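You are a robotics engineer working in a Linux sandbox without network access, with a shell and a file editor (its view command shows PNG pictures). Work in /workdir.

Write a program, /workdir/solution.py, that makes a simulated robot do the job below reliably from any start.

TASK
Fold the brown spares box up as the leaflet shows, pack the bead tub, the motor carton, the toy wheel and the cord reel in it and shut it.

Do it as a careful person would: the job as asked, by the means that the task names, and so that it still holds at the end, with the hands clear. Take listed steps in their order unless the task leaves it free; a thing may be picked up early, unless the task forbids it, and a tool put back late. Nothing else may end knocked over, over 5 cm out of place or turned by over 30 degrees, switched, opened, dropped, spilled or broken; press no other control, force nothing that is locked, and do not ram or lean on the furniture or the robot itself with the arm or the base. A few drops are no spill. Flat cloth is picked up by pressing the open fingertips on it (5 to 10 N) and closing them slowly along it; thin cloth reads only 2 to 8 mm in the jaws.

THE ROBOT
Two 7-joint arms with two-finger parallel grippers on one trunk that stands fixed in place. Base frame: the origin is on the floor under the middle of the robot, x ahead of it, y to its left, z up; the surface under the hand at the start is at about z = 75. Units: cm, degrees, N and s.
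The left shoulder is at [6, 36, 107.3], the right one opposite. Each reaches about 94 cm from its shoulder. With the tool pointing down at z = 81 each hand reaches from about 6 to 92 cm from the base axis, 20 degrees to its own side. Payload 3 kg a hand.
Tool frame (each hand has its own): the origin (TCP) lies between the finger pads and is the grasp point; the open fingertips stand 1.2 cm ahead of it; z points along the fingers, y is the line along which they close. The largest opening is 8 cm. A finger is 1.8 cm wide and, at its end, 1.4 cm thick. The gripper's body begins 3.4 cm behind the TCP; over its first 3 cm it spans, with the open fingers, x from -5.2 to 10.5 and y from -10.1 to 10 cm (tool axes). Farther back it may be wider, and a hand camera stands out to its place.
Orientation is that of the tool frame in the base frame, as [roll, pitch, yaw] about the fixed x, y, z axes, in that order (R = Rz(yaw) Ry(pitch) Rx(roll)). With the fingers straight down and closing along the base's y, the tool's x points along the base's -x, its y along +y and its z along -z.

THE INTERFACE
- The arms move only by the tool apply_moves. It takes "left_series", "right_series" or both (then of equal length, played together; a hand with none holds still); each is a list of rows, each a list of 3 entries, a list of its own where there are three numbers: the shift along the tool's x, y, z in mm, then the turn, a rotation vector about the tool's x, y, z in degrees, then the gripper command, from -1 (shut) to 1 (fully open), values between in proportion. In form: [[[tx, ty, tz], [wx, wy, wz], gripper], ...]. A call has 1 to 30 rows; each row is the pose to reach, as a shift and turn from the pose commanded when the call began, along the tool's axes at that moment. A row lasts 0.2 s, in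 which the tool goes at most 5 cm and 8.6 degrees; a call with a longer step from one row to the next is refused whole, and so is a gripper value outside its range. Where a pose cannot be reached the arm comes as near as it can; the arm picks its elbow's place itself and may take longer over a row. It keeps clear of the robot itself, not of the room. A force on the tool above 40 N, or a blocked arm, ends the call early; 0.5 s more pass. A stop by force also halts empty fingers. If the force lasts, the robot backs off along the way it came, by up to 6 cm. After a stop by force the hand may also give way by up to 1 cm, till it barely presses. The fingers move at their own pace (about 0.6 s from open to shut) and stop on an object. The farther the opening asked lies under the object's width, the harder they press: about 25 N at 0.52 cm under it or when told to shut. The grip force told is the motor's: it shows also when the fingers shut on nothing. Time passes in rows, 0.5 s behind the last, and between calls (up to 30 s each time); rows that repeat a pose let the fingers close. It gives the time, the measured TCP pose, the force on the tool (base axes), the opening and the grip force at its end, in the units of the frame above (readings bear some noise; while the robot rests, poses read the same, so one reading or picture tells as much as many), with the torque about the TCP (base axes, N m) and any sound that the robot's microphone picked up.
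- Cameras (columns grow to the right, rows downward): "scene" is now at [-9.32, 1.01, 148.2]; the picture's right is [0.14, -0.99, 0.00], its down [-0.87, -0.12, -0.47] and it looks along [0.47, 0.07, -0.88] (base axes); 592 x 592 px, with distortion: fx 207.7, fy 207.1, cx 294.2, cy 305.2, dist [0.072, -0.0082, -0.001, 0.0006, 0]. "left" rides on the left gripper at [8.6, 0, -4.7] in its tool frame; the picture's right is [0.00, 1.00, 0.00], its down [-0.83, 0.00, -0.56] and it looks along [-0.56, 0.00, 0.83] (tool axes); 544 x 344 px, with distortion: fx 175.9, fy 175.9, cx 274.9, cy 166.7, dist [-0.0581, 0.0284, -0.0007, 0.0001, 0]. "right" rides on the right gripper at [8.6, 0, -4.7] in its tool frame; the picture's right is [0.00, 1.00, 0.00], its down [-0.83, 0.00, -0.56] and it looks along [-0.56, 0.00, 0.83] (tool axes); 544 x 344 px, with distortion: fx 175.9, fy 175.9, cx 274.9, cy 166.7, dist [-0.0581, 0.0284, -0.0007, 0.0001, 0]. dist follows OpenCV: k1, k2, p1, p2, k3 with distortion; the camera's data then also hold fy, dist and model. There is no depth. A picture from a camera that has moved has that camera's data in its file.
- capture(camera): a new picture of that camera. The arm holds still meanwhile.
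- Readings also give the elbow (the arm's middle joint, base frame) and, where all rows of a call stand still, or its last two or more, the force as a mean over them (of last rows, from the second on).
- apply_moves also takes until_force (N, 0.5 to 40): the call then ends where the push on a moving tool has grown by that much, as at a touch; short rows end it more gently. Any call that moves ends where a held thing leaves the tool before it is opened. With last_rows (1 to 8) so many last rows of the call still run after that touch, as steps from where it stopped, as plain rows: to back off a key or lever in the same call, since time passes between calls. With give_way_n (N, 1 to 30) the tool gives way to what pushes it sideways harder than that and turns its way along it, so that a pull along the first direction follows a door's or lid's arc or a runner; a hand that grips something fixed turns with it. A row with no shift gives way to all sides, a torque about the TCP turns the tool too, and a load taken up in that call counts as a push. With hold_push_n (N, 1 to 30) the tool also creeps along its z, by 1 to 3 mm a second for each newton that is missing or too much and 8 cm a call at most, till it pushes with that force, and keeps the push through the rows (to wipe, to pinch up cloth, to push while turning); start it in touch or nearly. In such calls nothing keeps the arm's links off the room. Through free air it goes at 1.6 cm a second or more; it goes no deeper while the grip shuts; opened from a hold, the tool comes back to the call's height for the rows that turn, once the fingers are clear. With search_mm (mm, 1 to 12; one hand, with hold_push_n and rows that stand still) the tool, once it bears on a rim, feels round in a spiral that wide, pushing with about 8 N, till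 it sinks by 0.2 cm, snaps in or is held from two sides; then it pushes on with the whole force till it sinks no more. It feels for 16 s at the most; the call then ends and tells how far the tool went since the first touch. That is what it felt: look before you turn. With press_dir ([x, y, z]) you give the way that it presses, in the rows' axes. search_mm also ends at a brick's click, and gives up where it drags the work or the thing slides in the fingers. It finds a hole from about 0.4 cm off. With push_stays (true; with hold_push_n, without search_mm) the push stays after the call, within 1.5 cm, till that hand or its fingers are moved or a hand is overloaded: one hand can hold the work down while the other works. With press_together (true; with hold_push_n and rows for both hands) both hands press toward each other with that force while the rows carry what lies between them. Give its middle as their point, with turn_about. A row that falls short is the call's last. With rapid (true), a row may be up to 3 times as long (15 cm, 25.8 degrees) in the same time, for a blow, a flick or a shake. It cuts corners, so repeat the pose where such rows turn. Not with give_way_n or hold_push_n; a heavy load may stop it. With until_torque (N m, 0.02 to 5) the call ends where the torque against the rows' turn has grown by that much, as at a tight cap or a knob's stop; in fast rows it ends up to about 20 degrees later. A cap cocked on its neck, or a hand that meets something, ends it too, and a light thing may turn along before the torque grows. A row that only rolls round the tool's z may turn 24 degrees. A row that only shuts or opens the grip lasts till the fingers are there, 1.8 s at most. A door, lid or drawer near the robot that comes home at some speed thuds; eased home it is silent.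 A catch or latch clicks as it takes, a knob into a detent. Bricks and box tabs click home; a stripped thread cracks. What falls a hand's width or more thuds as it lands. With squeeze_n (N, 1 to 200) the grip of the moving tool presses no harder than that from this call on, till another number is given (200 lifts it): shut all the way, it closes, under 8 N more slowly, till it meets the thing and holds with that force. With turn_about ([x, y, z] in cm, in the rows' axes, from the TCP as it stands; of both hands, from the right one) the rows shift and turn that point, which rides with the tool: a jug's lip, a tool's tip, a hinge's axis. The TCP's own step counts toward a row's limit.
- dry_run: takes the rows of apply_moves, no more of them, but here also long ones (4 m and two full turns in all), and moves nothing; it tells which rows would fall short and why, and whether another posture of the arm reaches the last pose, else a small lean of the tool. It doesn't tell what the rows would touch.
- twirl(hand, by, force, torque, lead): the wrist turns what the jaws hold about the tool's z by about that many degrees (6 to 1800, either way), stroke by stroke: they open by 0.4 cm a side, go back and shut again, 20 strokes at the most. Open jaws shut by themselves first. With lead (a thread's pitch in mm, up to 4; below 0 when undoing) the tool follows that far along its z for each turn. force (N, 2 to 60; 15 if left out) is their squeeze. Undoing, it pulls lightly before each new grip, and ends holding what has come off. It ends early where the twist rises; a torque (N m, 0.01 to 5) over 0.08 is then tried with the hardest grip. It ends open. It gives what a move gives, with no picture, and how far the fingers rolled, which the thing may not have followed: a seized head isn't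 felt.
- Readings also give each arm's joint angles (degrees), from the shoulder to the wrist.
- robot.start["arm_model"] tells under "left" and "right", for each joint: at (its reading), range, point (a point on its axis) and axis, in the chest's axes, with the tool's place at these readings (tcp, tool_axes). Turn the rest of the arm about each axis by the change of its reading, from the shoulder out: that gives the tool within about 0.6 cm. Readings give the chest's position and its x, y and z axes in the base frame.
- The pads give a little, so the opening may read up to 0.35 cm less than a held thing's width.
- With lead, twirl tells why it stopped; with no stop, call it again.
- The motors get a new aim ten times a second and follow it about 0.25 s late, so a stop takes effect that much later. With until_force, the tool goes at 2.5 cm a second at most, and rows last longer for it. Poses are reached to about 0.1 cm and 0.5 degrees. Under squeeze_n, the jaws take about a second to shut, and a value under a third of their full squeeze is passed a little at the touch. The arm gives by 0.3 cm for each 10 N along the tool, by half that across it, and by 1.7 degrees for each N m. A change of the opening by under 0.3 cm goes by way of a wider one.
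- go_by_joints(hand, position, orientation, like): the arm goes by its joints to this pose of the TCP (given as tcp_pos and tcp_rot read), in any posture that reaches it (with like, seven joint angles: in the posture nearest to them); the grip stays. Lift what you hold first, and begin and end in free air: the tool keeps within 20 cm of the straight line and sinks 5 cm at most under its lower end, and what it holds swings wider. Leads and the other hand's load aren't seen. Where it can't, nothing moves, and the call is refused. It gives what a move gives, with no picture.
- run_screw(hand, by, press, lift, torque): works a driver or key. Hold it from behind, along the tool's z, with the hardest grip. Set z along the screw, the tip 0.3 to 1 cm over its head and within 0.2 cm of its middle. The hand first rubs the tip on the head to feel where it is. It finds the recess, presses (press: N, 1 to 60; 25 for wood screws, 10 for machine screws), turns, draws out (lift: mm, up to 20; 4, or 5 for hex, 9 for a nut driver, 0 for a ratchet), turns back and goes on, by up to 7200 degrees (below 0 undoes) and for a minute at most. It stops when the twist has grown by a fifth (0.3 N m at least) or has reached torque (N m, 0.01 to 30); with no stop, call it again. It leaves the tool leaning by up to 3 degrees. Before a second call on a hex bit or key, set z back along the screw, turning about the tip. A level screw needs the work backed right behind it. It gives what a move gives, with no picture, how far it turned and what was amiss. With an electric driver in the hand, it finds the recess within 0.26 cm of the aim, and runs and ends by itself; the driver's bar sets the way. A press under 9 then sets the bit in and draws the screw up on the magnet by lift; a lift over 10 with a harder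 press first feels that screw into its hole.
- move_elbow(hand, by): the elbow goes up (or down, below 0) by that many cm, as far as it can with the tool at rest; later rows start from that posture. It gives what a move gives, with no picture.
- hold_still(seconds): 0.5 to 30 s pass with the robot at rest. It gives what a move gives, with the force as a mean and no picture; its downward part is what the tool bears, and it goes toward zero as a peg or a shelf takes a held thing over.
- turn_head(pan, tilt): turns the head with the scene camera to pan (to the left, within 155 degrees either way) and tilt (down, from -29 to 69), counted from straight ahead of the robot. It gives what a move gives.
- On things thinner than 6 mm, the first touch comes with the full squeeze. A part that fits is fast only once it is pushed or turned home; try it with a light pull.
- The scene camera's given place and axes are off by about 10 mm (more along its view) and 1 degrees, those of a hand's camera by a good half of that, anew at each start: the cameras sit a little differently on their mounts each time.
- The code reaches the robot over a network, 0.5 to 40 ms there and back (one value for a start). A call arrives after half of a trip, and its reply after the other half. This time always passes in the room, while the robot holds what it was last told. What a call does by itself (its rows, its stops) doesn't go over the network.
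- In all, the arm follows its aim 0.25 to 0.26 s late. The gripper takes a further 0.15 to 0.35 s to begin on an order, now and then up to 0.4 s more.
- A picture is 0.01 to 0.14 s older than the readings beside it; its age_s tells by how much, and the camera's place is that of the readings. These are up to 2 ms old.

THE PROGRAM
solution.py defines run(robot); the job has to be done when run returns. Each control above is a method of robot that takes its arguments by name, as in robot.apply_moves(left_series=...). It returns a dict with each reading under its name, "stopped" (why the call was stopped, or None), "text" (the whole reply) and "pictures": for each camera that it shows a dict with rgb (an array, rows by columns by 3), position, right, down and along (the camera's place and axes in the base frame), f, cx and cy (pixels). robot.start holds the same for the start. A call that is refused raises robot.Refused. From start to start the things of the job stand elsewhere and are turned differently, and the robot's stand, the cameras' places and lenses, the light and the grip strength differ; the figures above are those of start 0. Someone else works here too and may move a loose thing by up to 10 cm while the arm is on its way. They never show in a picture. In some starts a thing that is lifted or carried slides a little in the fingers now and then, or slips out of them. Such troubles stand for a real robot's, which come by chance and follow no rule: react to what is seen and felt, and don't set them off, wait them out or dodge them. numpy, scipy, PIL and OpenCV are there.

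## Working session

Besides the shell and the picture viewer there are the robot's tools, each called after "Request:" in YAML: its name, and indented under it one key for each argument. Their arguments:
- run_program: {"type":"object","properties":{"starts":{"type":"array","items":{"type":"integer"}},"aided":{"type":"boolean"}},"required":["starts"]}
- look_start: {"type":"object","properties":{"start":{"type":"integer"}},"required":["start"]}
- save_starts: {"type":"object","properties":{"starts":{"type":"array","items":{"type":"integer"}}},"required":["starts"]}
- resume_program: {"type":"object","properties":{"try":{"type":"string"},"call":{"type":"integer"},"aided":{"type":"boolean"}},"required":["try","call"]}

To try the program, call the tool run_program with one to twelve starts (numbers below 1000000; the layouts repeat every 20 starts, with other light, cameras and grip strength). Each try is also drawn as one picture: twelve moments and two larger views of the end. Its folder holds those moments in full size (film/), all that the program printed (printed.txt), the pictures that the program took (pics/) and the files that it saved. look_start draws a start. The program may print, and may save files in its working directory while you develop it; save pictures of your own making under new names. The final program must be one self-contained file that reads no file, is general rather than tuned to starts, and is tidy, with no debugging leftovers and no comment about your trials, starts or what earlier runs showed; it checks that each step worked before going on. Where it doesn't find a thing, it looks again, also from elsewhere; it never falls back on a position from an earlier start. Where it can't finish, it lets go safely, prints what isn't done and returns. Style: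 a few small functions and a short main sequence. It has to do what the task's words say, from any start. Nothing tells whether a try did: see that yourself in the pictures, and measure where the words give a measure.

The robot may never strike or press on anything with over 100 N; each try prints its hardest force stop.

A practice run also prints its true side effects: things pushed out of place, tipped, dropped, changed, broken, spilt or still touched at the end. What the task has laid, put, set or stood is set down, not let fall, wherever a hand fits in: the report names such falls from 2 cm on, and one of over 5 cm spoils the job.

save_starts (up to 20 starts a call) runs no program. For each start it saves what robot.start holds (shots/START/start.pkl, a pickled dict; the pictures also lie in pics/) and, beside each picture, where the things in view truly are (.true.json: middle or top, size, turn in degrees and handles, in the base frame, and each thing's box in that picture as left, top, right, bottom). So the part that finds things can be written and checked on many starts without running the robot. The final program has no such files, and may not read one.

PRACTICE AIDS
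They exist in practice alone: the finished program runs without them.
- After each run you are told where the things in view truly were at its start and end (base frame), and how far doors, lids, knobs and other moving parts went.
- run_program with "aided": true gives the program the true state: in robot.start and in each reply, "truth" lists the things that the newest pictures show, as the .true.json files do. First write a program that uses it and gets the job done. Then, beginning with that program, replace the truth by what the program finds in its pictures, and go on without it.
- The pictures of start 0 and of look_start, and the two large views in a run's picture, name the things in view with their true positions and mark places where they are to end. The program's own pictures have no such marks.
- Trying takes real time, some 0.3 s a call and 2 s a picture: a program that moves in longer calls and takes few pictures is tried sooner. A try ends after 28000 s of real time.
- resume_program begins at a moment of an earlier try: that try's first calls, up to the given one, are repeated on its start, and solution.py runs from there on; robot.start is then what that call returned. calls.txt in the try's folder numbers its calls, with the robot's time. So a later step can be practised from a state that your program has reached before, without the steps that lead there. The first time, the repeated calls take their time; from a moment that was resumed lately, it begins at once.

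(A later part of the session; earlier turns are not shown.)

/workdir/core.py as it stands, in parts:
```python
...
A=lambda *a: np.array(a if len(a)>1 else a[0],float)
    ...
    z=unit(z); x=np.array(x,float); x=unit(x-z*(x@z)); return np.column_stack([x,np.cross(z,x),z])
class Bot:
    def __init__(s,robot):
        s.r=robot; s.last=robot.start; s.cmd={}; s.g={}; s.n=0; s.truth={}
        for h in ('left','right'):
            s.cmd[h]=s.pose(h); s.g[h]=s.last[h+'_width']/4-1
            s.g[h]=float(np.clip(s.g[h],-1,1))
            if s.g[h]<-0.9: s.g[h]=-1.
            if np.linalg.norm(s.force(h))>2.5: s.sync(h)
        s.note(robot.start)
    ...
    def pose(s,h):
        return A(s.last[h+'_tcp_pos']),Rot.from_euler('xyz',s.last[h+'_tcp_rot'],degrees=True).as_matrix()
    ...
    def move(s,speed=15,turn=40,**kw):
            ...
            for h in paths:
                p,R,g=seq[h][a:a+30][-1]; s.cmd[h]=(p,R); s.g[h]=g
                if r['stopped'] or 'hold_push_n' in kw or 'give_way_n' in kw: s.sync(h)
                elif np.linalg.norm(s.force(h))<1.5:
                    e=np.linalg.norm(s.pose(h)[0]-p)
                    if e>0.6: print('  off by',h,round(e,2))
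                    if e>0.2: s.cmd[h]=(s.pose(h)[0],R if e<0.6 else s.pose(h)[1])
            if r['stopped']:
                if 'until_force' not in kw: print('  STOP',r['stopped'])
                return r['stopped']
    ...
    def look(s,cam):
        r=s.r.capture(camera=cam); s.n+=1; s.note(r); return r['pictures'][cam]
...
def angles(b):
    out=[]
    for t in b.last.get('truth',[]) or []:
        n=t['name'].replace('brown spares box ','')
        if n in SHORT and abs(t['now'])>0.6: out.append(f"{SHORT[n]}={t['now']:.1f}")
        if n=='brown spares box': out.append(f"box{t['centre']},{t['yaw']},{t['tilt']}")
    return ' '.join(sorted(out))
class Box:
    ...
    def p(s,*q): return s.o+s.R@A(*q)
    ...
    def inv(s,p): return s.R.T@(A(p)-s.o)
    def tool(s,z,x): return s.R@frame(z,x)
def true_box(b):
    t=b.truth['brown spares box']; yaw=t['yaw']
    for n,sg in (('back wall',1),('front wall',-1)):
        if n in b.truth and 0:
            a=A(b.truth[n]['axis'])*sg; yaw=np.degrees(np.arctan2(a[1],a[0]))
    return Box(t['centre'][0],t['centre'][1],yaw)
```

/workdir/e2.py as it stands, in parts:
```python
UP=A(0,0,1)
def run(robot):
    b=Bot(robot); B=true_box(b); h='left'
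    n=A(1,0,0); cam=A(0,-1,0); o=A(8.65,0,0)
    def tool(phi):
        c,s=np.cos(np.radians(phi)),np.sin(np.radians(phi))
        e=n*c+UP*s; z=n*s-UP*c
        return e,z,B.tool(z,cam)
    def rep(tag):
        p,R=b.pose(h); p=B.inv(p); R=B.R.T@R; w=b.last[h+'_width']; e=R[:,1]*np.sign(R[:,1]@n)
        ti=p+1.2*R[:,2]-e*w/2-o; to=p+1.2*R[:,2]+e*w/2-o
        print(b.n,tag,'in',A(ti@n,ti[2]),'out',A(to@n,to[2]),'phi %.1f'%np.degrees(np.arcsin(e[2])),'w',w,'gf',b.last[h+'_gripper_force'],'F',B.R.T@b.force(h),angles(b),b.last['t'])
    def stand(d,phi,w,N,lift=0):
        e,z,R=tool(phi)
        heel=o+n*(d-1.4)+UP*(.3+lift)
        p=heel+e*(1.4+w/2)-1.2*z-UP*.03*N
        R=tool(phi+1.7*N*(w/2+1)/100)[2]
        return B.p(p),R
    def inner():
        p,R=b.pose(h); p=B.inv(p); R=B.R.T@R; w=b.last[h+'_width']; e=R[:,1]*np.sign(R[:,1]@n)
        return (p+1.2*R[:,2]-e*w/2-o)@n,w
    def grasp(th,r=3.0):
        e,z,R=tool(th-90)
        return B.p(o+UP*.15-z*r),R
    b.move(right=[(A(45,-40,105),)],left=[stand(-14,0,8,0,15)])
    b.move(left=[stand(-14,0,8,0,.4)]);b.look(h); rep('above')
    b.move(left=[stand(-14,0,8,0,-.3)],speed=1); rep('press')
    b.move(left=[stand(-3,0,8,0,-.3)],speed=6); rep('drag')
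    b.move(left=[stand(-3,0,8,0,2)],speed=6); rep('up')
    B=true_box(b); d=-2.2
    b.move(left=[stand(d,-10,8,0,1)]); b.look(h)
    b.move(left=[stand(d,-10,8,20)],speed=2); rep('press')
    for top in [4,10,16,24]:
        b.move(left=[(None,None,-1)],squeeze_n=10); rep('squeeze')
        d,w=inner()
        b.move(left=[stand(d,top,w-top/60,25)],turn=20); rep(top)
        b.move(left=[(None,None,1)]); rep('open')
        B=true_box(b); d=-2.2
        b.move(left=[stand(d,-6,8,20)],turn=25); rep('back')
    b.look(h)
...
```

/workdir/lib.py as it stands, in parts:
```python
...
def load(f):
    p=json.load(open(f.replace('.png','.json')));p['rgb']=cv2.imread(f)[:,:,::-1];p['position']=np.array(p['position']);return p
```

```bash
cd /workdir; cat $(ls -d runs/* | tail -1)/printed.txt | head -30
```

```text
3 above in [-14.     0.68] out [-6.   0.7] phi 0.1 w 8.0 gf 0.0 F [ 0.85  0.07 -0.2 ] box[64.6, 3.9, 75.1],-164.0,0 5.8
4 press in [-14.06   0.33] out [-6.06  0.33] phi 0.0 w 8.0 gf 0.1 F [-0.93  0.37  6.  ] box[64.7, 3.8, 75.1],-165.0,0 7.2
  STOP stopped in row 7 (left hand): the force on the tool passed its limit at 40 N (the readings are from after the stop); the commanded pose is now the measured one
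5 drag in [-7.9   0.32] out [0.09 0.34] phi 0.1 w 7.99 gf 0.0 F [-0.74  0.32  0.  ] box[62.2, 3.1, 75.1],-162.0,0 9.1
6 up in [-3.08  2.34] out [4.92 2.32] phi -0.1 w 8.0 gf 0.0 F [ 0.27 -0.49 -0.3 ] box[62.2, 3.2, 75.1],-162.0,0 10.6
  STOP stopped in row 4 (left hand): the force on the tool passed its limit at 44 N (the readings are from after the stop); the commanded pose is now the measured one
9 press in [-2.51  1.26] out [5.45 0.35] phi -6.5 w 8.01 gf 0.0 F [ 0.89 -0.5   5.4 ] RBE=0.8 RFE=1.4 box[61.7, 2.9, 75.2],-162.0,0 13.1
10 squeeze in [1.38 0.78] out [1.38 0.78] phi -7.1 w 0.0 gf 3.6 F [ 0.77 -0.88  1.4 ] RBE=0.8 RFE=1.3 box[62.8, 3.1, 75.2],-163.0,0 18.6
11 4 in [1.27 0.33] out [1.27 0.33] phi 3.5 w 0.0 gf 3.2 F [ 3.15 -2.28 13.3 ] RBE=0.8 RFE=1.3 box[62.9, 3.1, 75.1],-163.0,0 19.7
12 open in [-2.76  0.36] out [5.19 0.8 ] phi 3.2 w 7.96 gf 0.1 F [0.95 0.01 4.9 ] RBE=0.8 RFE=1.0 box[65.1, 3.5, 75.1],-165.0,0 21.9
  STOP stopped in row 2 (left hand): the force on the tool passed its limit at 40 N (the readings are from after the stop); the commanded pose is now the measured one
13 back in [-1.23  0.35] out [6.77 0.09] phi -1.9 w 8.01 gf 0.0 F [-0.85 -0.08  0.  ] RBE=0.8 RFE=1.0 box[66.3, 3.5, 75.1],-166.0,0 22.9
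14 squeeze in [2.79 0.34] out [2.8  0.34] phi -2.1 w 0.01 gf 19.7 F [-0.68  1.32  1.9 ] RBE=0.7 RFE=0.9 box[67.3, 4.3, 75.2],-164.0,0 28.4
15 10 in [2.75 0.38] out [2.76 0.38] phi 9.9 w 0.01 gf 31.0 F [ 4.2  -1.33 14.4 ] RBE=0.7 RFE=0.9 box[67.4, 4.2, 75.1],-164.0,0 29.8
16 open in [-1.19  0.45] out [6.64 1.7 ] phi 9.1 w 7.93 gf 0.0 F [ 3.95  1.22 11.1 ] RBE=1.0 RFE=0.8 box[70.7, 4.6, 75.1],-165.0,0 32.5
  STOP stopped in row 3 (left hand): the force on the tool passed its limit at 40 N (the readings are from after the stop); the commanded pose is now the measured one
17 back in [1.37 0.36] out [9.36 0.6 ] phi 1.7 w 8.0 gf 0.1 F [0.56 0.16 1.1 ] RBE=1.2 RFE=0.8 box[73.5, 4.9, 75.2],-167.0,0 33.6
18 squeeze in [5.32 0.48] out [5.35 0.48] phi 1.8 w 0.03 gf 0.0 F [ 1.28 -0.24  0.8 ] RBE=1.2 RFE=0.8 box[73.0, 4.8, 75.2],-166.0,0 39.2
19 16 in [5.19 0.38] out [5.22 0.39] phi 16.4 w 0.03 gf 0.0 F [ 4.7   0.92 11.2 ] RBE=1.2 RFE=0.8 box[73.0, 4.8, 75.2],-166.0,0 40.5
  STOP stopped in row 1 (left hand): the force on the tool passed its limit at 54 N (the readings are from after the stop); the commanded pose is now the measured one
20 open in [3.96 0.5 ] out [7.73 1.6 ] phi 16.2 w 3.93 gf 0.0 F [ 0.63  0.04 -0.4 ] RBE=1.1 RFE=0.8 box[75.1, 4.8, 75.2],-169.0,0 42.0
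  STOP stopped in row 3 (left hand): the force on the tool passed its limit at 45 N (the readings are from after the stop); the commanded pose is now the measured one
21 back in [5.56 0.34] out [11.44  1.57] phi 11.8 w 6.01 gf 0.0 F [-1.24 -0.07  1.6 ] RBE=1.1 RFE=0.7 box[77.6, 5.1, 75.2],-171.0,0 43.0
22 squeeze in [8.12 0.68] out [9.31 0.94] phi 12.6 w 1.22 gf 0.0 F [ 0.06  0.29 -0.1 ] RBE=1.1 RFE=0.7 box[77.6, 5.1, 75.2],-171.0,0 48.6
23 24 in [8.43 0.64] out [8.44 0.65] phi 25.3 w 0.01 gf 0.0 F [2.44 2.07 6.5 ] RBE=1.1 RFE=0.7 box[77.6, 5.1, 75.2],-171.0,0 49.9
  STOP stopped in row 1 (left hand): the force on the tool passed its limit at 49 N (the readings are from after the stop); the commanded pose is now the measured one
24 open in [6.52 0.65] out [12.17  3.34] phi 25.5 w 6.26 gf 0.0 F [1.93 1.56 4.3 ] RBE=1.1 RFE=0.7 box[77.6, 5.1, 75.2],-171.0,0 51.5
  STOP stopped in row 6 (left hand): the force on the tool passed its limit at 46 N (the readings are from after the stop); the commanded pose is now the measured one
25 back in [2.87 0.21] out [10.34  0.88] phi 5.1 w 7.5 gf 0.0 F [ 4.74 -2.67  1.1 ] RBE=1.0 RFE=0.7 box[81.6, 5.1, 75.2],-176.0,0 53.2
  STOP stopped in row 3 (left hand): the force on the tool passed its limit at 44 N (the readings are from after the stop); the commanded pose is now the measured one
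```

```bash
cd /workdir; python3 - <<'E'
s=open('core.py').read()
s=s.replace("if 'until_force' not in kw: print('  STOP',r['stopped'])","if 'until_force' not in kw or 'limit' in r['stopped']:\n                    print('  STOP',r['stopped'][:110]); s.stops=getattr(s,'stops',0)+1\n                    if s.stops>getattr(s,'allow',0): raise Abort")
s=s.replace("class Bot:","class Abort(Exception): pass\ndef run(robot):\n    try: main(robot)\n    except Abort: print('aborted')\nclass Bot:")
open('core.py','w').write(s)
s=open('e2.py').read().replace("def run(","def main(")
a=s.index("    b.move(right=[(A(45,-40,105),)]"); z=s.index("    B=true_box(b); d=-2.2\n    b.move(left=[stand(d,-10")
s=s[:a]+"""    R0=B.tool((0,0,-1),(1,0,0))
    b.move(right=[(A(45,-40,105),)],left=[(B.p(-15.5,0,12),R0)])
    b.move(left=[(B.p(-15.5,0,1.7),)]);b.look(h)
    b.move(left=[(B.p(-15.3,0,1.35),)],speed=1); print(B.inv(b.pose(h)[0]))
    b.move(left=[(B.p(-4,0,1.35),)],speed=5); print(B.inv(b.pose(h)[0]),angles(b))
    b.move(left=[(B.p(-4.5,0,4),)],speed=6)
"""+s[z:]
s=s.replace("b.move(left=[stand(d,-10,8,20)],speed=2); rep('press')","b.move(left=[stand(d,-7,8,0,.3)]); b.move(left=[stand(d,-7,8,12)],speed=1); rep('press')")
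open('e2.py','w').write(s)
E
cat core.py e2.py > solution.py
```

```text
(no output)
```

Request:
run_program:
  starts: [13]
  aided: true

```text
start 13: the program ran to its end; ended at 28 s after 15 calls; force stops 1, the hardest at 40 N; side effects: spares is still touched; picture: runs/016_start13/film.png
truly, at the start (base frame, cm): brown spares box middle [64.6, 3.9, 75.1], turned -164.0 degrees; bead tub middle [60.3, 41.7, 76.3], turned 115.0 degrees; brown spares box inside top [64.7, 3.7, 75.3], turned -164.0 degrees; motor carton middle [68.7, 37.8, 76.3], turned 131.0 degrees; toy wheel middle [70.2, -40.2, 76.0], turned 99.0 degrees; cord reel middle [52.7, -32.7, 76.3], turned 135.0 degrees; brown spares box right lid wing middle [60.5, -19.5, 75.1], turned to 0.0 degrees (shut 90.0, open 0.0); brown spares box lid middle [70.3, -16.5, 75.1], turned to 0.0 degrees (shut 90.0, open 0.0); brown spares box right back ear middle [56.6, -9.5, 75.1], turned to 0.0 degrees (shut 90.0, open 0.0); brown spares box back wall middle [67.5, -6.6, 75.1], turned to -0.0 degrees (shut 90.0, open 0.0); brown spares box lid flap middle [72.9, -26.0, 75.1], turned to 0.0 degrees (shut 90.0, open 0.0); brown spares box left lid wing middle [80.2, -14.1, 75.1], turned to 0.0 degrees (shut 90.0, open 0.0); brown spares box right side middle [53.7, 0.9, 75.1], turned to -0.0 degrees (shut 90.0, open 0.0); brown spares box left back ear middle [78.4, -3.5, 75.1], turned to 0.0 degrees (shut 90.0, open 0.0); brown spares box inner wall middle [60.1, 20.0, 75.1], turned to -0.0 degrees (shut 90.0, open 0.0); brown spares box right front ear middle [50.8, 11.2, 75.1], turned to -0.0 degrees (shut 90.0, open 0.0)
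truly, at the end (base frame, cm): brown spares box middle [43.5, -0.2, 73.2], turned -157.0 degrees; bead tub middle [60.3, 41.7, 76.3], turned 115.0 degrees; brown spares box inside top [43.4, -0.4, 73.4], turned -157.0 degrees; motor carton middle [68.7, 37.8, 76.3], turned 131.0 degrees; toy wheel middle [70.2, -40.2, 76.0], turned 99.0 degrees; cord reel middle [45.6, -35.9, 76.3], turned 165.0 degrees; brown spares box back wall middle [45.4, -10.6, 75.5], turned to 0.0 degrees (shut 90.0, open 0.0); brown spares box right side middle [36.5, -3.3, 64.9], turned to -1.4 degrees (shut 90.0, open 0.0); brown spares box left side middle [50.6, 2.8, 81.5], turned to 0.3 degrees (shut 90.0, open 0.0); brown spares box front wall middle [41.6, 10.2, 71.0], turned to 0.0 degrees (shut 90.0, open 0.0); brown spares box right back ear middle [38.4, -13.6, 67.2], turned to 0.1 degrees (shut 90.0, open 0.0); brown spares box left back ear middle [52.5, -7.5, 83.7], turned to 0.3 degrees (shut 90.0, open 0.0); brown spares box wall top middle [41.0, 13.1, 70.4], turned to 0.0 degrees (shut 90.0, open 0.0); brown spares box right front ear middle [34.6, 7.1, 62.7], turned to -0.1 degrees (shut 90.0, open 0.0); brown spares box inner wall middle [40.5, 15.9, 69.8], turned to 0.0 degrees (shut 90.0, open 0.0); brown spares box lid middle [47.2, -20.6, 77.6], turned to -0.0 degrees (shut 90.0, open 0.0)
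truly, parts that move: brown spares box right lid wing turns from 90 (shut) to 0 (open) degrees: 0 at the start, 0 to 0.7 on the way, 0.7 at the end; brown spares box lid turns from 90 (shut) to 0 (open) degrees: 0 at the start, 0 to 0.5 on the way, -0 at the end; brown spares box right back ear turns from 90 (shut) to 0 (open) degrees: 0 at the start, 0 to 0.2 on the way, 0.1 at the end; brown spares box back wall turns from 90 (shut) to 0 (open) degrees: -0 at the start, -0 to 0.4 on the way, 0 at the end; brown spares box lid flap turns from 90 (shut) to 0 (open) degrees: 0 at the start, 0 to 0 on the way, 0 at the end; brown spares box left lid wing turns from 90 (shut) to 0 (open) degrees: 0 at the start, 0 to 0 on the way, 0 at the end; brown spares box right side turns from 90 (shut) to 0 (open) degrees: -0 at the start, -8.2 to -0 on the way, -1.4 at the end; brown spares box left back ear turns from 90 (shut) to 0 (open) degrees: 0 at the start, 0 to 0.3 on the way, 0.3 at the end
[-15.27   0.01   1.35]
[-4.02  0.05  1.34] box[54.2, 0.3, 75.2],-163.0,0
10 press in [-2.22  0.58] out [ 5.72 -0.33] phi -6.5 w 8.0 gf 0.1 F [ 2.37 -7.31 17.8 ] RS=-8.2 RW=0.7 box[49.8, 0.0, 75.6],-166.0,5 15.3
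11 squeeze in [-1.78  0.54] out [ 5.22 -0.23] phi -6.3 w 7.05 gf 6.1 F [ 1.41 -4.61 20.  ] RS=-6.8 RW=0.7 box[49.8, -0.1, 75.6],-166.0,6 20.8
12 4 in [-1.33  0.37] out [4.04 0.82] phi 4.8 w 5.39 gf 0.1 F [-3.25 -1.73 15.6 ] RS=-1.0 box[49.4, -0.2, 75.1],-165.0,0 22.4
13 open in [-2.64  0.39] out [5.35 1.02] phi 4.5 w 8.01 gf 0.1 F [ 1.5  -0.56  2.8 ] RS=-1.0 RW=0.7 box[50.3, -0.1, 75.1],-166.0,0 24.9
14 back in [-2.56  0.24] out [ 5.42 -0.57] phi -5.8 w 8.02 gf 0.1 F [-4.39  0.58 13.  ] RS=-1.6 RW=0.7 box[46.6, -0.2, 75.3],-167.0,7 26.0
  STOP stopped in row 1 (left hand): the force on the tool passed its limit at 40 N (the readings are from after the 
aborted
```

```bash
cd /workdir && ls && cat core.py && cat e2.py && cat show.py && cat lib.py
```

```text
core.py
e1.py
e2.py
geo.py
lib.py
pics
poses.json
runs
shots
show.py
solution.py
start0
v
import numpy as np, cv2, time
from scipy.spatial.transform import Rotation as Rot
np.set_printoptions(precision=2,suppress=True,linewidth=160)
A=lambda *a: np.array(a if len(a)>1 else a[0],float)
def unit(v): v=np.array(v,float); return v/np.linalg.norm(v)
def rot(axis,deg): return Rot.from_rotvec(unit(axis)*np.radians(deg)).as_matrix()
def frame(z,x):
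    z=unit(z); x=np.array(x,float); x=unit(x-z*(x@z)); return np.column_stack([x,np.cross(z,x),z])
class Abort(Exception): pass
def run(robot):
    try: main(robot)
    except Abort: print('aborted')
class Bot:
    def __init__(s,robot):
        s.r=robot; s.last=robot.start; s.cmd={}; s.g={}; s.n=0; s.truth={}
        for h in ('left','right'):
            s.cmd[h]=s.pose(h); s.g[h]=s.last[h+'_width']/4-1
            s.g[h]=float(np.clip(s.g[h],-1,1))
            if s.g[h]<-0.9: s.g[h]=-1.
            if np.linalg.norm(s.force(h))>2.5: s.sync(h)
        s.note(robot.start)
    def note(s,r):
        s.last={**s.last,**r}
        for t in r.get('truth',[]) or []: s.truth[t['name'].replace('brown spares box ','')]=t
    def pose(s,h):
        return A(s.last[h+'_tcp_pos']),Rot.from_euler('xyz',s.last[h+'_tcp_rot'],degrees=True).as_matrix()
    def force(s,h): return A(s.last[h+'_ft_force'])
    def sync(s,h):
        p,R=s.pose(h); f=R.T@s.force(h)
        if np.linalg.norm(f)>2.5: p=p-R@(f*A(.015,.015,.03))
        s.cmd[h]=(p,R)
    def move(s,speed=15,turn=40,**kw):
        paths={h:kw.pop(h) for h in ('left','right') if h in kw}
        cur={h:(*s.cmd[h],s.g[h]) for h in paths}; seq={h:[] for h in paths}
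        for i in range(len(next(iter(paths.values())))):
            nxt={};n=1
            for h,path in paths.items():
                w=path[i]; p=cur[h][0] if w[0] is None else A(w[0]); R=cur[h][1] if len(w)<2 or w[1] is None else w[1]; g=w[2] if len(w)>2 else cur[h][2]
                nxt[h]=(p,R,g)
                n=max(n,np.linalg.norm(p-cur[h][0])/(speed*.2),np.degrees(Rot.from_matrix(cur[h][1].T@R).magnitude())/(turn*.2))
            n=int(np.ceil(n-1e-6))
            for h in paths:
                (p0,R0,g0),(p1,R1,g1)=cur[h],nxt[h]; w=Rot.from_matrix(R0.T@R1).as_rotvec()
                for k in range(1,n+1): seq[h].append((p0+(p1-p0)*k/n,R0@Rot.from_rotvec(w*k/n).as_matrix(),g1))
            cur=nxt
        N=len(next(iter(seq.values())))
        for a in range(0,N,30):
            args={}
            for h in paths:
                p0,R0=s.cmd[h]
                args[h+'_series']=[[(R0.T@(p-p0)*10).tolist(),np.degrees(Rot.from_matrix(R0.T@R).as_rotvec()).tolist(),float(g)] for p,R,g in seq[h][a:a+30]]
            r=s.r.apply_moves(**args,**kw); s.n+=1; s.note(r)
            for h in paths:
                p,R,g=seq[h][a:a+30][-1]; s.cmd[h]=(p,R); s.g[h]=g
                if r['stopped'] or 'hold_push_n' in kw or 'give_way_n' in kw: s.sync(h)
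                elif np.linalg.norm(s.force(h))<1.5:
                    e=np.linalg.norm(s.pose(h)[0]-p)
                    if e>0.6: print('  off by',h,round(e,2))
                    if e>0.2: s.cmd[h]=(s.pose(h)[0],R if e<0.6 else s.pose(h)[1])
            if r['stopped']:
                if 'until_force' not in kw or 'limit' in r['stopped']:
                    print('  STOP',r['stopped'][:110]); s.stops=getattr(s,'stops',0)+1
                    if s.stops>getattr(s,'allow',0): raise Abort
                return r['stopped']
    def joints(s,h,p,R,**kw):
        r=s.r.go_by_joints(hand=h,position=list(map(float,p)),orientation=Rot.from_matrix(R).as_euler('xyz',degrees=True).tolist(),**kw); s.n+=1; s.note(r); s.cmd[h]=(A(p),R)
    def look(s,cam):
        r=s.r.capture(camera=cam); s.n+=1; s.note(r); return r['pictures'][cam]
    def wait(s,t):
        s.note(s.r.hold_still(seconds=t)); s.n+=1
SHORT={'left side':'LS','right side':'RS','left front ear':'LFE','right front ear':'RFE','left back ear':'LBE','right back ear':'RBE','front wall':'FW','wall top':'WT','inner wall':'IW','back wall':'BW','lid':'LID','left lid wing':'LW','right lid wing':'RW','lid flap':'FL'}
def angles(b):
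    out=[]
    for t in b.last.get('truth',[]) or []:
        n=t['name'].replace('brown spares box ','')
        if n in SHORT and abs(t['now'])>0.6: out.append(f"{SHORT[n]}={t['now']:.1f}")
        if n=='brown spares box': out.append(f"box{t['centre']},{t['yaw']},{t['tilt']}")
    return ' '.join(sorted(out))
class Box:
    def __init__(s,x,y,yaw,z=75.):
        s.o=A(x,y,z); s.R=rot((0,0,1),yaw)
    def p(s,*q): return s.o+s.R@A(*q)
    def d(s,*q): return s.R@A(*q)
    def inv(s,p): return s.R.T@(A(p)-s.o)
    def tool(s,z,x): return s.R@frame(z,x)
def true_box(b):
    t=b.truth['brown spares box']; yaw=t['yaw']
    for n,sg in (('back wall',1),('front wall',-1)):
        if n in b.truth and 0:
            a=A(b.truth[n]['axis'])*sg; yaw=np.degrees(np.arctan2(a[1],a[0]))
    return Box(t['centre'][0],t['centre'][1],yaw)
UP=A(0,0,1)
def main(robot):
    b=Bot(robot); B=true_box(b); h='left'
    n=A(1,0,0); cam=A(0,-1,0); o=A(8.65,0,0)
    def tool(phi):
        c,s=np.cos(np.radians(phi)),np.sin(np.radians(phi))
        e=n*c+UP*s; z=n*s-UP*c
        return e,z,B.tool(z,cam)
    def rep(tag):
        p,R=b.pose(h); p=B.inv(p); R=B.R.T@R; w=b.last[h+'_width']; e=R[:,1]*np.sign(R[:,1]@n)
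        ti=p+1.2*R[:,2]-e*w/2-o; to=p+1.2*R[:,2]+e*w/2-o
        print(b.n,tag,'in',A(ti@n,ti[2]),'out',A(to@n,to[2]),'phi %.1f'%np.degrees(np.arcsin(e[2])),'w',w,'gf',b.last[h+'_gripper_force'],'F',B.R.T@b.force(h),angles(b),b.last['t'])
    def stand(d,phi,w,N,lift=0):
        e,z,R=tool(phi)
        heel=o+n*(d-1.4)+UP*(.3+lift)
        p=heel+e*(1.4+w/2)-1.2*z-UP*.03*N
        R=tool(phi+1.7*N*(w/2+1)/100)[2]
        return B.p(p),R
    def inner():
        p,R=b.pose(h); p=B.inv(p); R=B.R.T@R; w=b.last[h+'_width']; e=R[:,1]*np.sign(R[:,1]@n)
        return (p+1.2*R[:,2]-e*w/2-o)@n,w
    def grasp(th,r=3.0):
        e,z,R=tool(th-90)
        return B.p(o+UP*.15-z*r),R
    R0=B.tool((0,0,-1),(1,0,0))
    b.move(right=[(A(45,-40,105),)],left=[(B.p(-15.5,0,12),R0)])
    b.move(left=[(B.p(-15.5,0,1.7),)]);b.look(h)
    b.move(left=[(B.p(-15.3,0,1.35),)],speed=1); print(B.inv(b.pose(h)[0]))
    b.move(left=[(B.p(-4,0,1.35),)],speed=5); print(B.inv(b.pose(h)[0]),angles(b))
    b.move(left=[(B.p(-4.5,0,4),)],speed=6)
    B=true_box(b); d=-2.2
    b.move(left=[stand(d,-10,8,0,1)]); b.look(h)
    b.move(left=[stand(d,-7,8,0,.3)]); b.move(left=[stand(d,-7,8,12)],speed=1); rep('press')
    for top in [4,10,16,24]:
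        b.move(left=[(None,None,-1)],squeeze_n=10); rep('squeeze')
        d,w=inner()
        b.move(left=[stand(d,top,w-top/60,25)],turn=20); rep(top)
        b.move(left=[(None,None,1)]); rep('open')
        B=true_box(b); d=-2.2
        b.move(left=[stand(d,-6,8,20)],turn=25); rep('back')
    b.look(h)
    b.move(left=[stand(d,-6,8,0,1),grasp(65,2.6)],turn=25); rep('straddle')
    b.move(left=[(None,None,-1)],squeeze_n=200); rep('pinch')
    b.look(h)
    b.move(left=[(None,None,0)]); rep('open')
    b.move(left=[grasp(70,3.6)]);
    for th in [90,110,125]:
        b.move(left=[(None,None,-1)]); 
        b.move(left=[grasp(th-10,3.6),grasp(th,3.6),(None,),(None,)],turn=20); rep(th); print(b.last['left_wrist_torque'])
        b.move(left=[(None,None,0.5)]); rep('open')
        b.move(left=[grasp(th-20,3.6)],turn=30); rep('back')
    b.look(h)
    b.move(left=[grasp(95,4.5),grasp(90,10)]); rep('up')
    b.wait(10); rep('later')
import sys,cv2,glob,numpy as np,json
# show.py run [ids...] : mosaic of program pictures
d=glob.glob(f'/workdir/runs/{sys.argv[1]}*')[0]
fs=sorted(glob.glob(d+'/pics/*.png'))[3:]
a=sys.argv[2:]
if a and a[0] in('scene','left','right'): fs=[f for f in fs if a[0] in f.split('/')[-1]]; a=a[1:]
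if a: fs=eval(f'fs[{a[0]}]')
ims=[]
for f in fs:
    im=cv2.imread(f)
    if 'scene' in f:
        from lib import *
        p=load(f); u,v=proj(p,(52,0,80)); w=int(p['f']*0.42); h=int(w*344/544)
        im=cv2.resize(cv2.getRectSubPix(im,(2*w,2*h),(float(u),float(v))),(544,344),interpolation=cv2.INTER_CUBIC)
    else: im=im[::-1,::-1].copy()
    im=np.clip(im*1.25,0,255).astype('u1')
    cv2.putText(im,f.split('/')[-1][:-4],(3,14),0,0.5,(0,255,255),1); ims.append(im)
n=3 if len(ims)>4 else 2
while len(ims)%n: ims.append(ims[0]*0)
out=np.vstack([np.hstack(ims[i:i+n]) for i in range(0,len(ims),n)])
if n==2: out=cv2.resize(out,None,fx=1.4,fy=1.4,interpolation=cv2.INTER_CUBIC)
cv2.imwrite('/workdir/v/a.png',out)
import numpy as np,cv2,pickle,json
def proj(p,P):
    d=np.array(P,float)-p['position']
    w=d@np.array(p['along'])
    x=d@np.array(p['right'])/w;y=d@np.array(p['down'])/w
    r=x*x+y*y;k=p['dist'];s=1+k[0]*r+k[1]*r*r
    xd=x*s+2*k[2]*x*y+k[3]*(r+2*x*x); yd=y*s+k[2]*(r+2*y*y)+2*k[3]*x*y
    return p['cx']+p['f']*xd,p['cy']+p['fy']*yd
def load(f):
    p=json.load(open(f.replace('.png','.json')));p['rgb']=cv2.imread(f)[:,:,::-1];p['position']=np.array(p['position']);return p
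```

View /workdir/v/all.png

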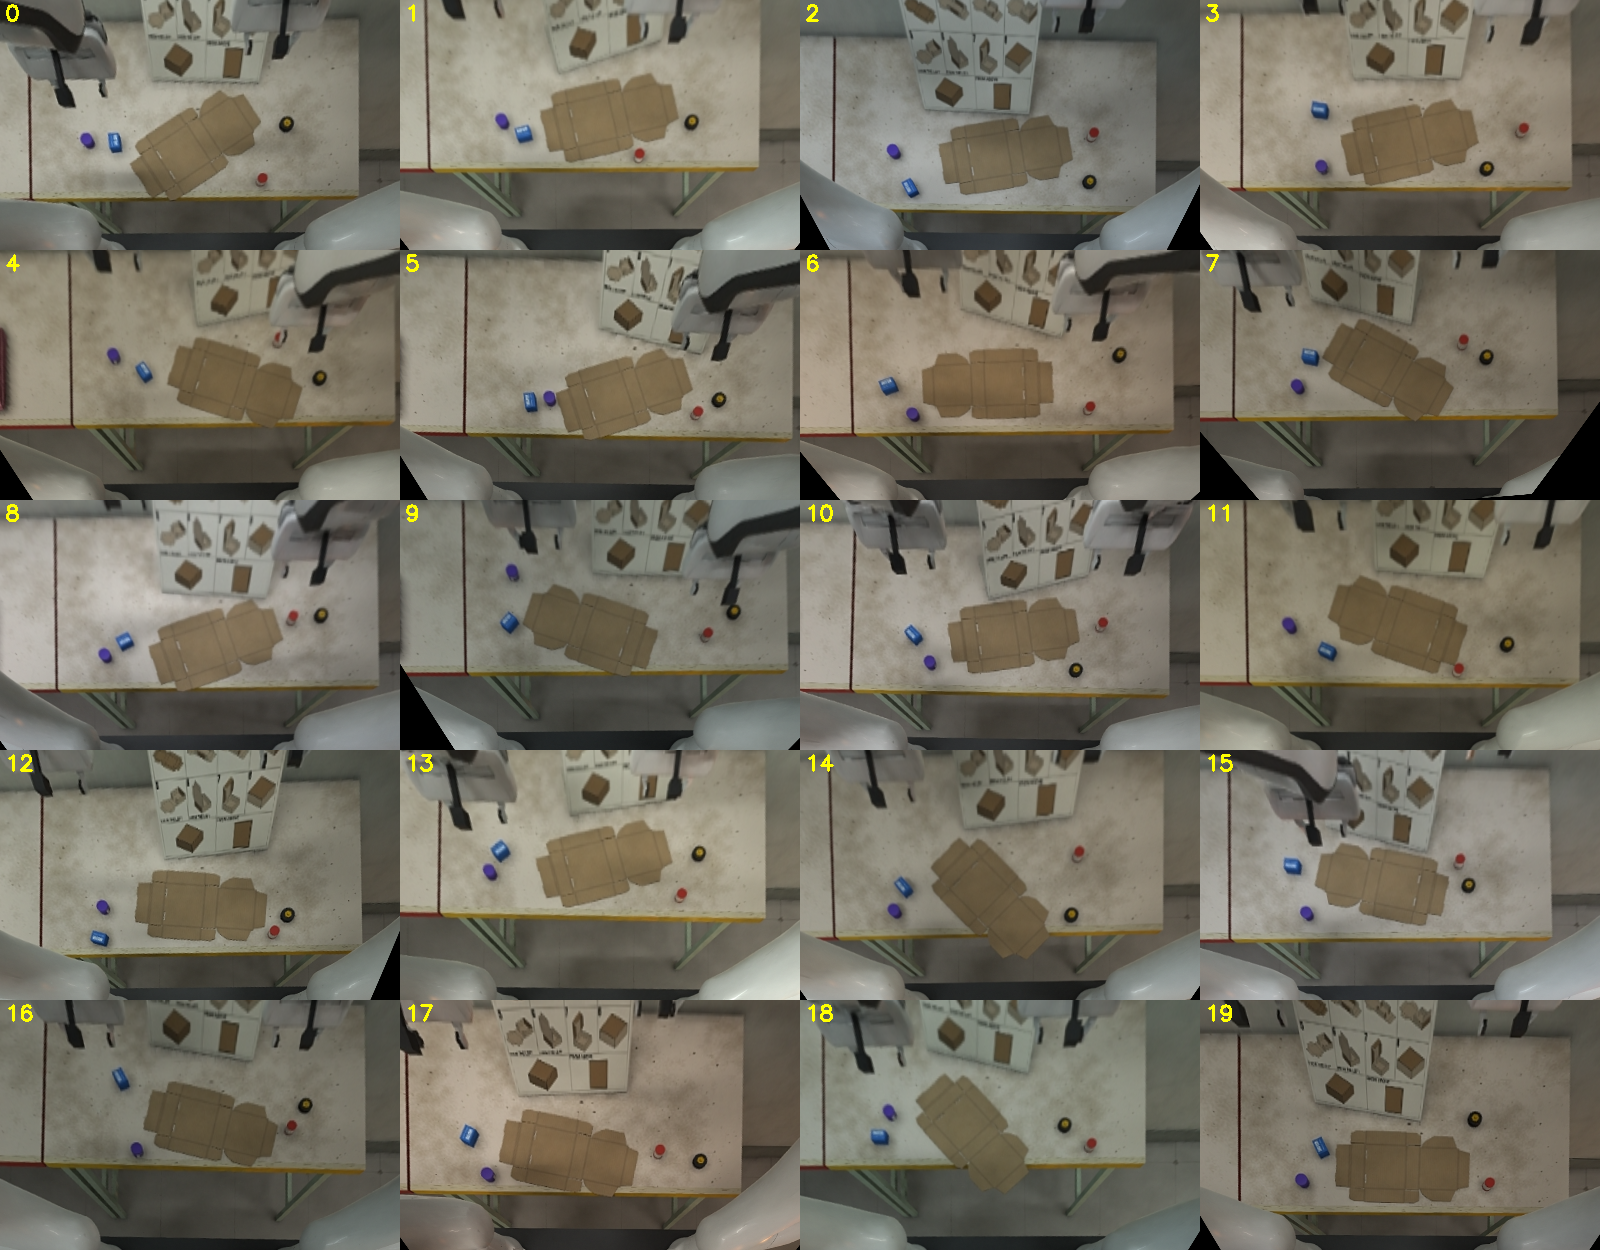

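```bash
cd /workdir && cat poses.json | tr -d ' \n' | cut -c1-900; echo; ls shots/12 shots/12/pics; python3 -c "
import json,glob
for f in glob.glob('shots/12/pics/*scene*.true.json'):
    d=json.load(open(f))
    for t in (d if isinstance(d,list) else d.get('things',d)): print(str(t)[:330])
"; cat geo.py; ls runs; cat runs/016*/printed.txt | cut -c1-220 | head -20
```

```text
{"0":[47.1,7.1,-147.2071828142427],"1":[58.5,2.8,-167.4191288980784],"2":[46.9,4.8,-170.2216753179908],"3":[51.9,2.8,-167.5363011031788],"4":[57.9,-7.1,162.17294114691674],"5":[49.7,-3.9,-161.6789591373711],"6":[54.5,-4.3,1.4410992921221393],"7":[66.9,10.7,150.91040967719485],"8":[50.3,-0.7,-161.92895737446676],"9":[54.7,-4.1,-18.814385524340995],"10":[58.1,2.8,-171.2082346115182],"11":[55.9,-7.4,-18.29159020753886],"12":[49.7,8.2,175.06669702990928],"13":[64.6,3.9,-164.4501958302984],"14":[53.2,8.8,133.79140756797315],"15":[56.1,-0.8,-12.086378051112037],"16":[63.4,2.2,167.4191288980784],"17":[45.9,17.2,168.9964591482505],"18":[62.2,15.9,131.85317707396536],"19":[43.0,5.1,178.43886624428248]}

shots/12:
pics
start.pkl

shots/12/pics:
000_left.json
000_left.png
000_left.true.json
000_right.json
000_right.png
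000_right.true.json
000_scene.json
000_scene.png
000_scene.true.json
{'name': 'brown spares box', 'centre': [49.7, 8.2, 75.1], 'size': [17.3, 16.3, 0.3], 'yaw': 175.0, 'tilt': 0, 'foot_top_z': [75.0, 75.3], 'box': [277, 266, 330, 310]}
{'name': 'bead tub', 'centre': [48.4, 40.5, 76.3], 'size': [4.6, 4.6, 2.6], 'yaw': 13.0, 'tilt': 0, 'foot_top_z': [75.0, 77.6], 'box': [213, 271, 226, 284]}
{'name': 'brown spares box inside', 'top': [49.7, 8.0, 75.3], 'size': [14.6, 12.6], 'yaw': 175.0}
{'name': 'motor carton', 'centre': [35.8, 42.0, 76.3], 'size': [5.6, 4.0, 2.6], 'yaw': 74.0, 'tilt': 0, 'foot_top_z': [75.0, 77.6], 'box': [193, 296, 215, 313]}
{'name': 'toy wheel', 'centre': [44.5, -33.2, 76.0], 'size': [5.4, 5.4, 2.0], 'yaw': -82.0, 'tilt': 0, 'foot_top_z': [75.0, 77.0], 'box': [415, 304, 434, 319]}
{'name': 'cord reel', 'centre': [37.2, -27.4, 76.3], 'size': [3.8, 3.8, 2.6], 'yaw': 156.0, 'tilt': 0, 'foot_top_z': [75.0, 77.6], 'box': [402, 319, 417, 333]}
{'name': 'leaflet', 'centre': [79.8, -4.1, 88.3], 'size': [42.0, 19.3, 26.5], 'yaw': -86.0, 'tilt': 0, 'foot_top_z': [75.0, 101.5], 'box': [292, 163, 411, 254]}
{'name': 'brown spares box left lid wing', 'centre': [58.0, -14.0, 75.1], 'handles': [[59.6, -15.4, 75.1]], 'moves': 'turns', 'axis': [-0.09, -1.0, 0.0], 'pivot': [56.0, -13.5, 75.1], 'now': 0.0, 'shut_open': [90.0, 0.0], 'box': [346, 270, 383, 283]}
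{'name': 'brown spares box inner wall', 'centre': [51.1, 24.9, 75.1], 'handles': [[51.3, 26.7, 75.1]], 'moves': 'turns', 'axis': [1.0, -0.09, 0.0], 'pivot': [50.9, 22.3, 75.1], 'now': -0.0, 'shut_open': [90.0, 0.0], 'box': [249, 263, 275, 297]}
{'name': 'brown spares box left back ear', 'centre': [60.0, -3.5, 75.1], 'handles': [[58.8, -5.6, 75.1]], 'moves': 'turns', 'axis': [-1.0, 0.09, 0.0], 'pivot': [60.3, -0.6, 75.1], 'now': 0.0, 'shut_open': [90.0, 0.0], 'box': [330, 264, 346, 276]}
{'name': 'brown spares box wall top', 'centre': [50.9, 22.0, 75.1], 'moves': 'turns', 'axis': [1.0, -0.09, 0.0], 'pivot': [50.8, 21.6, 75.1], 'now': -0.0, 'shut_open': [90.0, 0.0], 'box': [262, 264, 276, 298]}
{'name': 'brown spares box lid flap', 'centre': [47.0, -22.6, 75.1], 'handles': [[46.9, -24.1, 75.1]], 'moves': 'turns', 'axis': [-1.0, 0.09, 0.0], 'pivot': [47.2, -20.4, 75.1], 'now': 0.0, 'shut_open': [90.0, 0.0], 'box': [383, 285, 398, 319]}
{'name': 'brown spares box lid', 'centre': [47.9, -12.8, 75.1], 'moves': 'turns', 'axis': [-1.0, 0.09, 0.0], 'pivot': [48.5, -5.2, 75.1], 'now': 0.0, 'shut_open': [90.0, 0.0], 'box': [338, 276, 386, 321]}
{'name': 'brown spares box left front ear', 'centre': [61.9, 18.0, 75.1], 'handles': [[61.0, 20.3, 75.1]], 'moves': 'turns', 'axis': [1.0, -0.09, 0.0], 'pivot': [61.7, 15.0, 75.1], 'now': -0.0, 'shut_open': [90.0, 0.0], 'box': [276, 256, 293, 267]}
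{'name': 'brown spares box front wall', 'centre': [50.6, 19.0, 75.1], 'moves': 'turns', 'axis': [1.0, -0.09, 0.0], 'pivot': [50.4, 16.3, 75.1], 'now': -0.0, 'shut_open': [90.0, 0.0], 'box': [263, 264, 290, 301]}
{'name': 'brown spares box back wall', 'centre': [48.8, -2.6, 75.1], 'moves': 'turns', 'axis': [-1.0, 0.09, 0.0], 'pivot': [49.0, 0.1, 75.1], 'now': -0.0, 'shut_open': [90.0, 0.0], 'box': [322, 273, 344, 313]}
import json,glob,numpy as np,collections
acc=collections.defaultdict(list)
poses={}
for s in range(20):
    T={}
    for c in ['scene','left','right']:
        for t in json.load(open(f'/workdir/shots/{s}/pics/000_{c}.true.json'))['things']: T[t['name']]=t
    b=T['brown spares box']
    cs=[np.array(T['brown spares box '+n]['centre']) for n in ['inner wall','wall top','front wall'] if 'brown spares box '+n in T]+[np.array(b['centre'])]
    ce=[np.array(T['brown spares box '+n]['centre']) for n in ['lid flap','lid','back wall'] if 'brown spares box '+n in T]+[np.array(b['centre'])]
    d=ce[0]-cs[0]
    ey=d[:2]/np.linalg.norm(d[:2]); ex=np.array([ey[1],-ey[0]])
    c=np.array(b['centre'][:2])
    poses[s]=(c[0],c[1],np.degrees(np.arctan2(ex[1],ex[0])))
    M=np.array([ex,ey])
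    for n,t in T.items():
        if 'box' not in n: continue
        for k in ['centre','pivot','top']:
            if k in t: acc[n,k].append(M@(np.array(t[k][:2])-c))
        if 'handles' in t: acc[n,'h'].append(M@(np.array(t['handles'][0][:2])-c))
        if 'axis' in t: acc[n,'axis'].append(M@(np.array(t['axis'][:2])))
for k in sorted(acc): print(k,np.mean(acc[k],0).round(2),np.std(acc[k],0).round(2),len(acc[k]))
json.dump(poses,open('poses.json','w'))
002_start1
003_start0
004_start0
005_start12
006_start12
007_start12
008_start12
009_start12
010_start12
011_start12
012_start10
013_start10
014_start10
015_start13
016_start13
[-15.27   0.01   1.35]
[-4.02  0.05  1.34] box[54.2, 0.3, 75.2],-163.0,0
10 press in [-2.22  0.58] out [ 5.72 -0.33] phi -6.5 w 8.0 gf 0.1 F [ 2.37 -7.31 17.8 ] RS=-8.2 RW=0.7 box[49.8, 0.0, 75.6],-166.0,5 15.3
11 squeeze in [-1.78  0.54] out [ 5.22 -0.23] phi -6.3 w 7.05 gf 6.1 F [ 1.41 -4.61 20.  ] RS=-6.8 RW=0.7 box[49.8, -0.1, 75.6],-166.0,6 20.8
12 4 in [-1.33  0.37] out [4.04 0.82] phi 4.8 w 5.39 gf 0.1 F [-3.25 -1.73 15.6 ] RS=-1.0 box[49.4, -0.2, 75.1],-165.0,0 22.4
13 open in [-2.64  0.39] out [5.35 1.02] phi 4.5 w 8.01 gf 0.1 F [ 1.5  -0.56  2.8 ] RS=-1.0 RW=0.7 box[50.3, -0.1, 75.1],-166.0,0 24.9
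14 back in [-2.56  0.24] out [ 5.42 -0.57] phi -5.8 w 8.02 gf 0.1 F [-4.39  0.58 13.  ] RS=-1.6 RW=0.7 box[46.6, -0.2, 75.3],-167.0,7 26.0
  STOP stopped in row 1 (left hand): the force on the tool passed its limit at 40 N (the readings are from after the 
aborted
```

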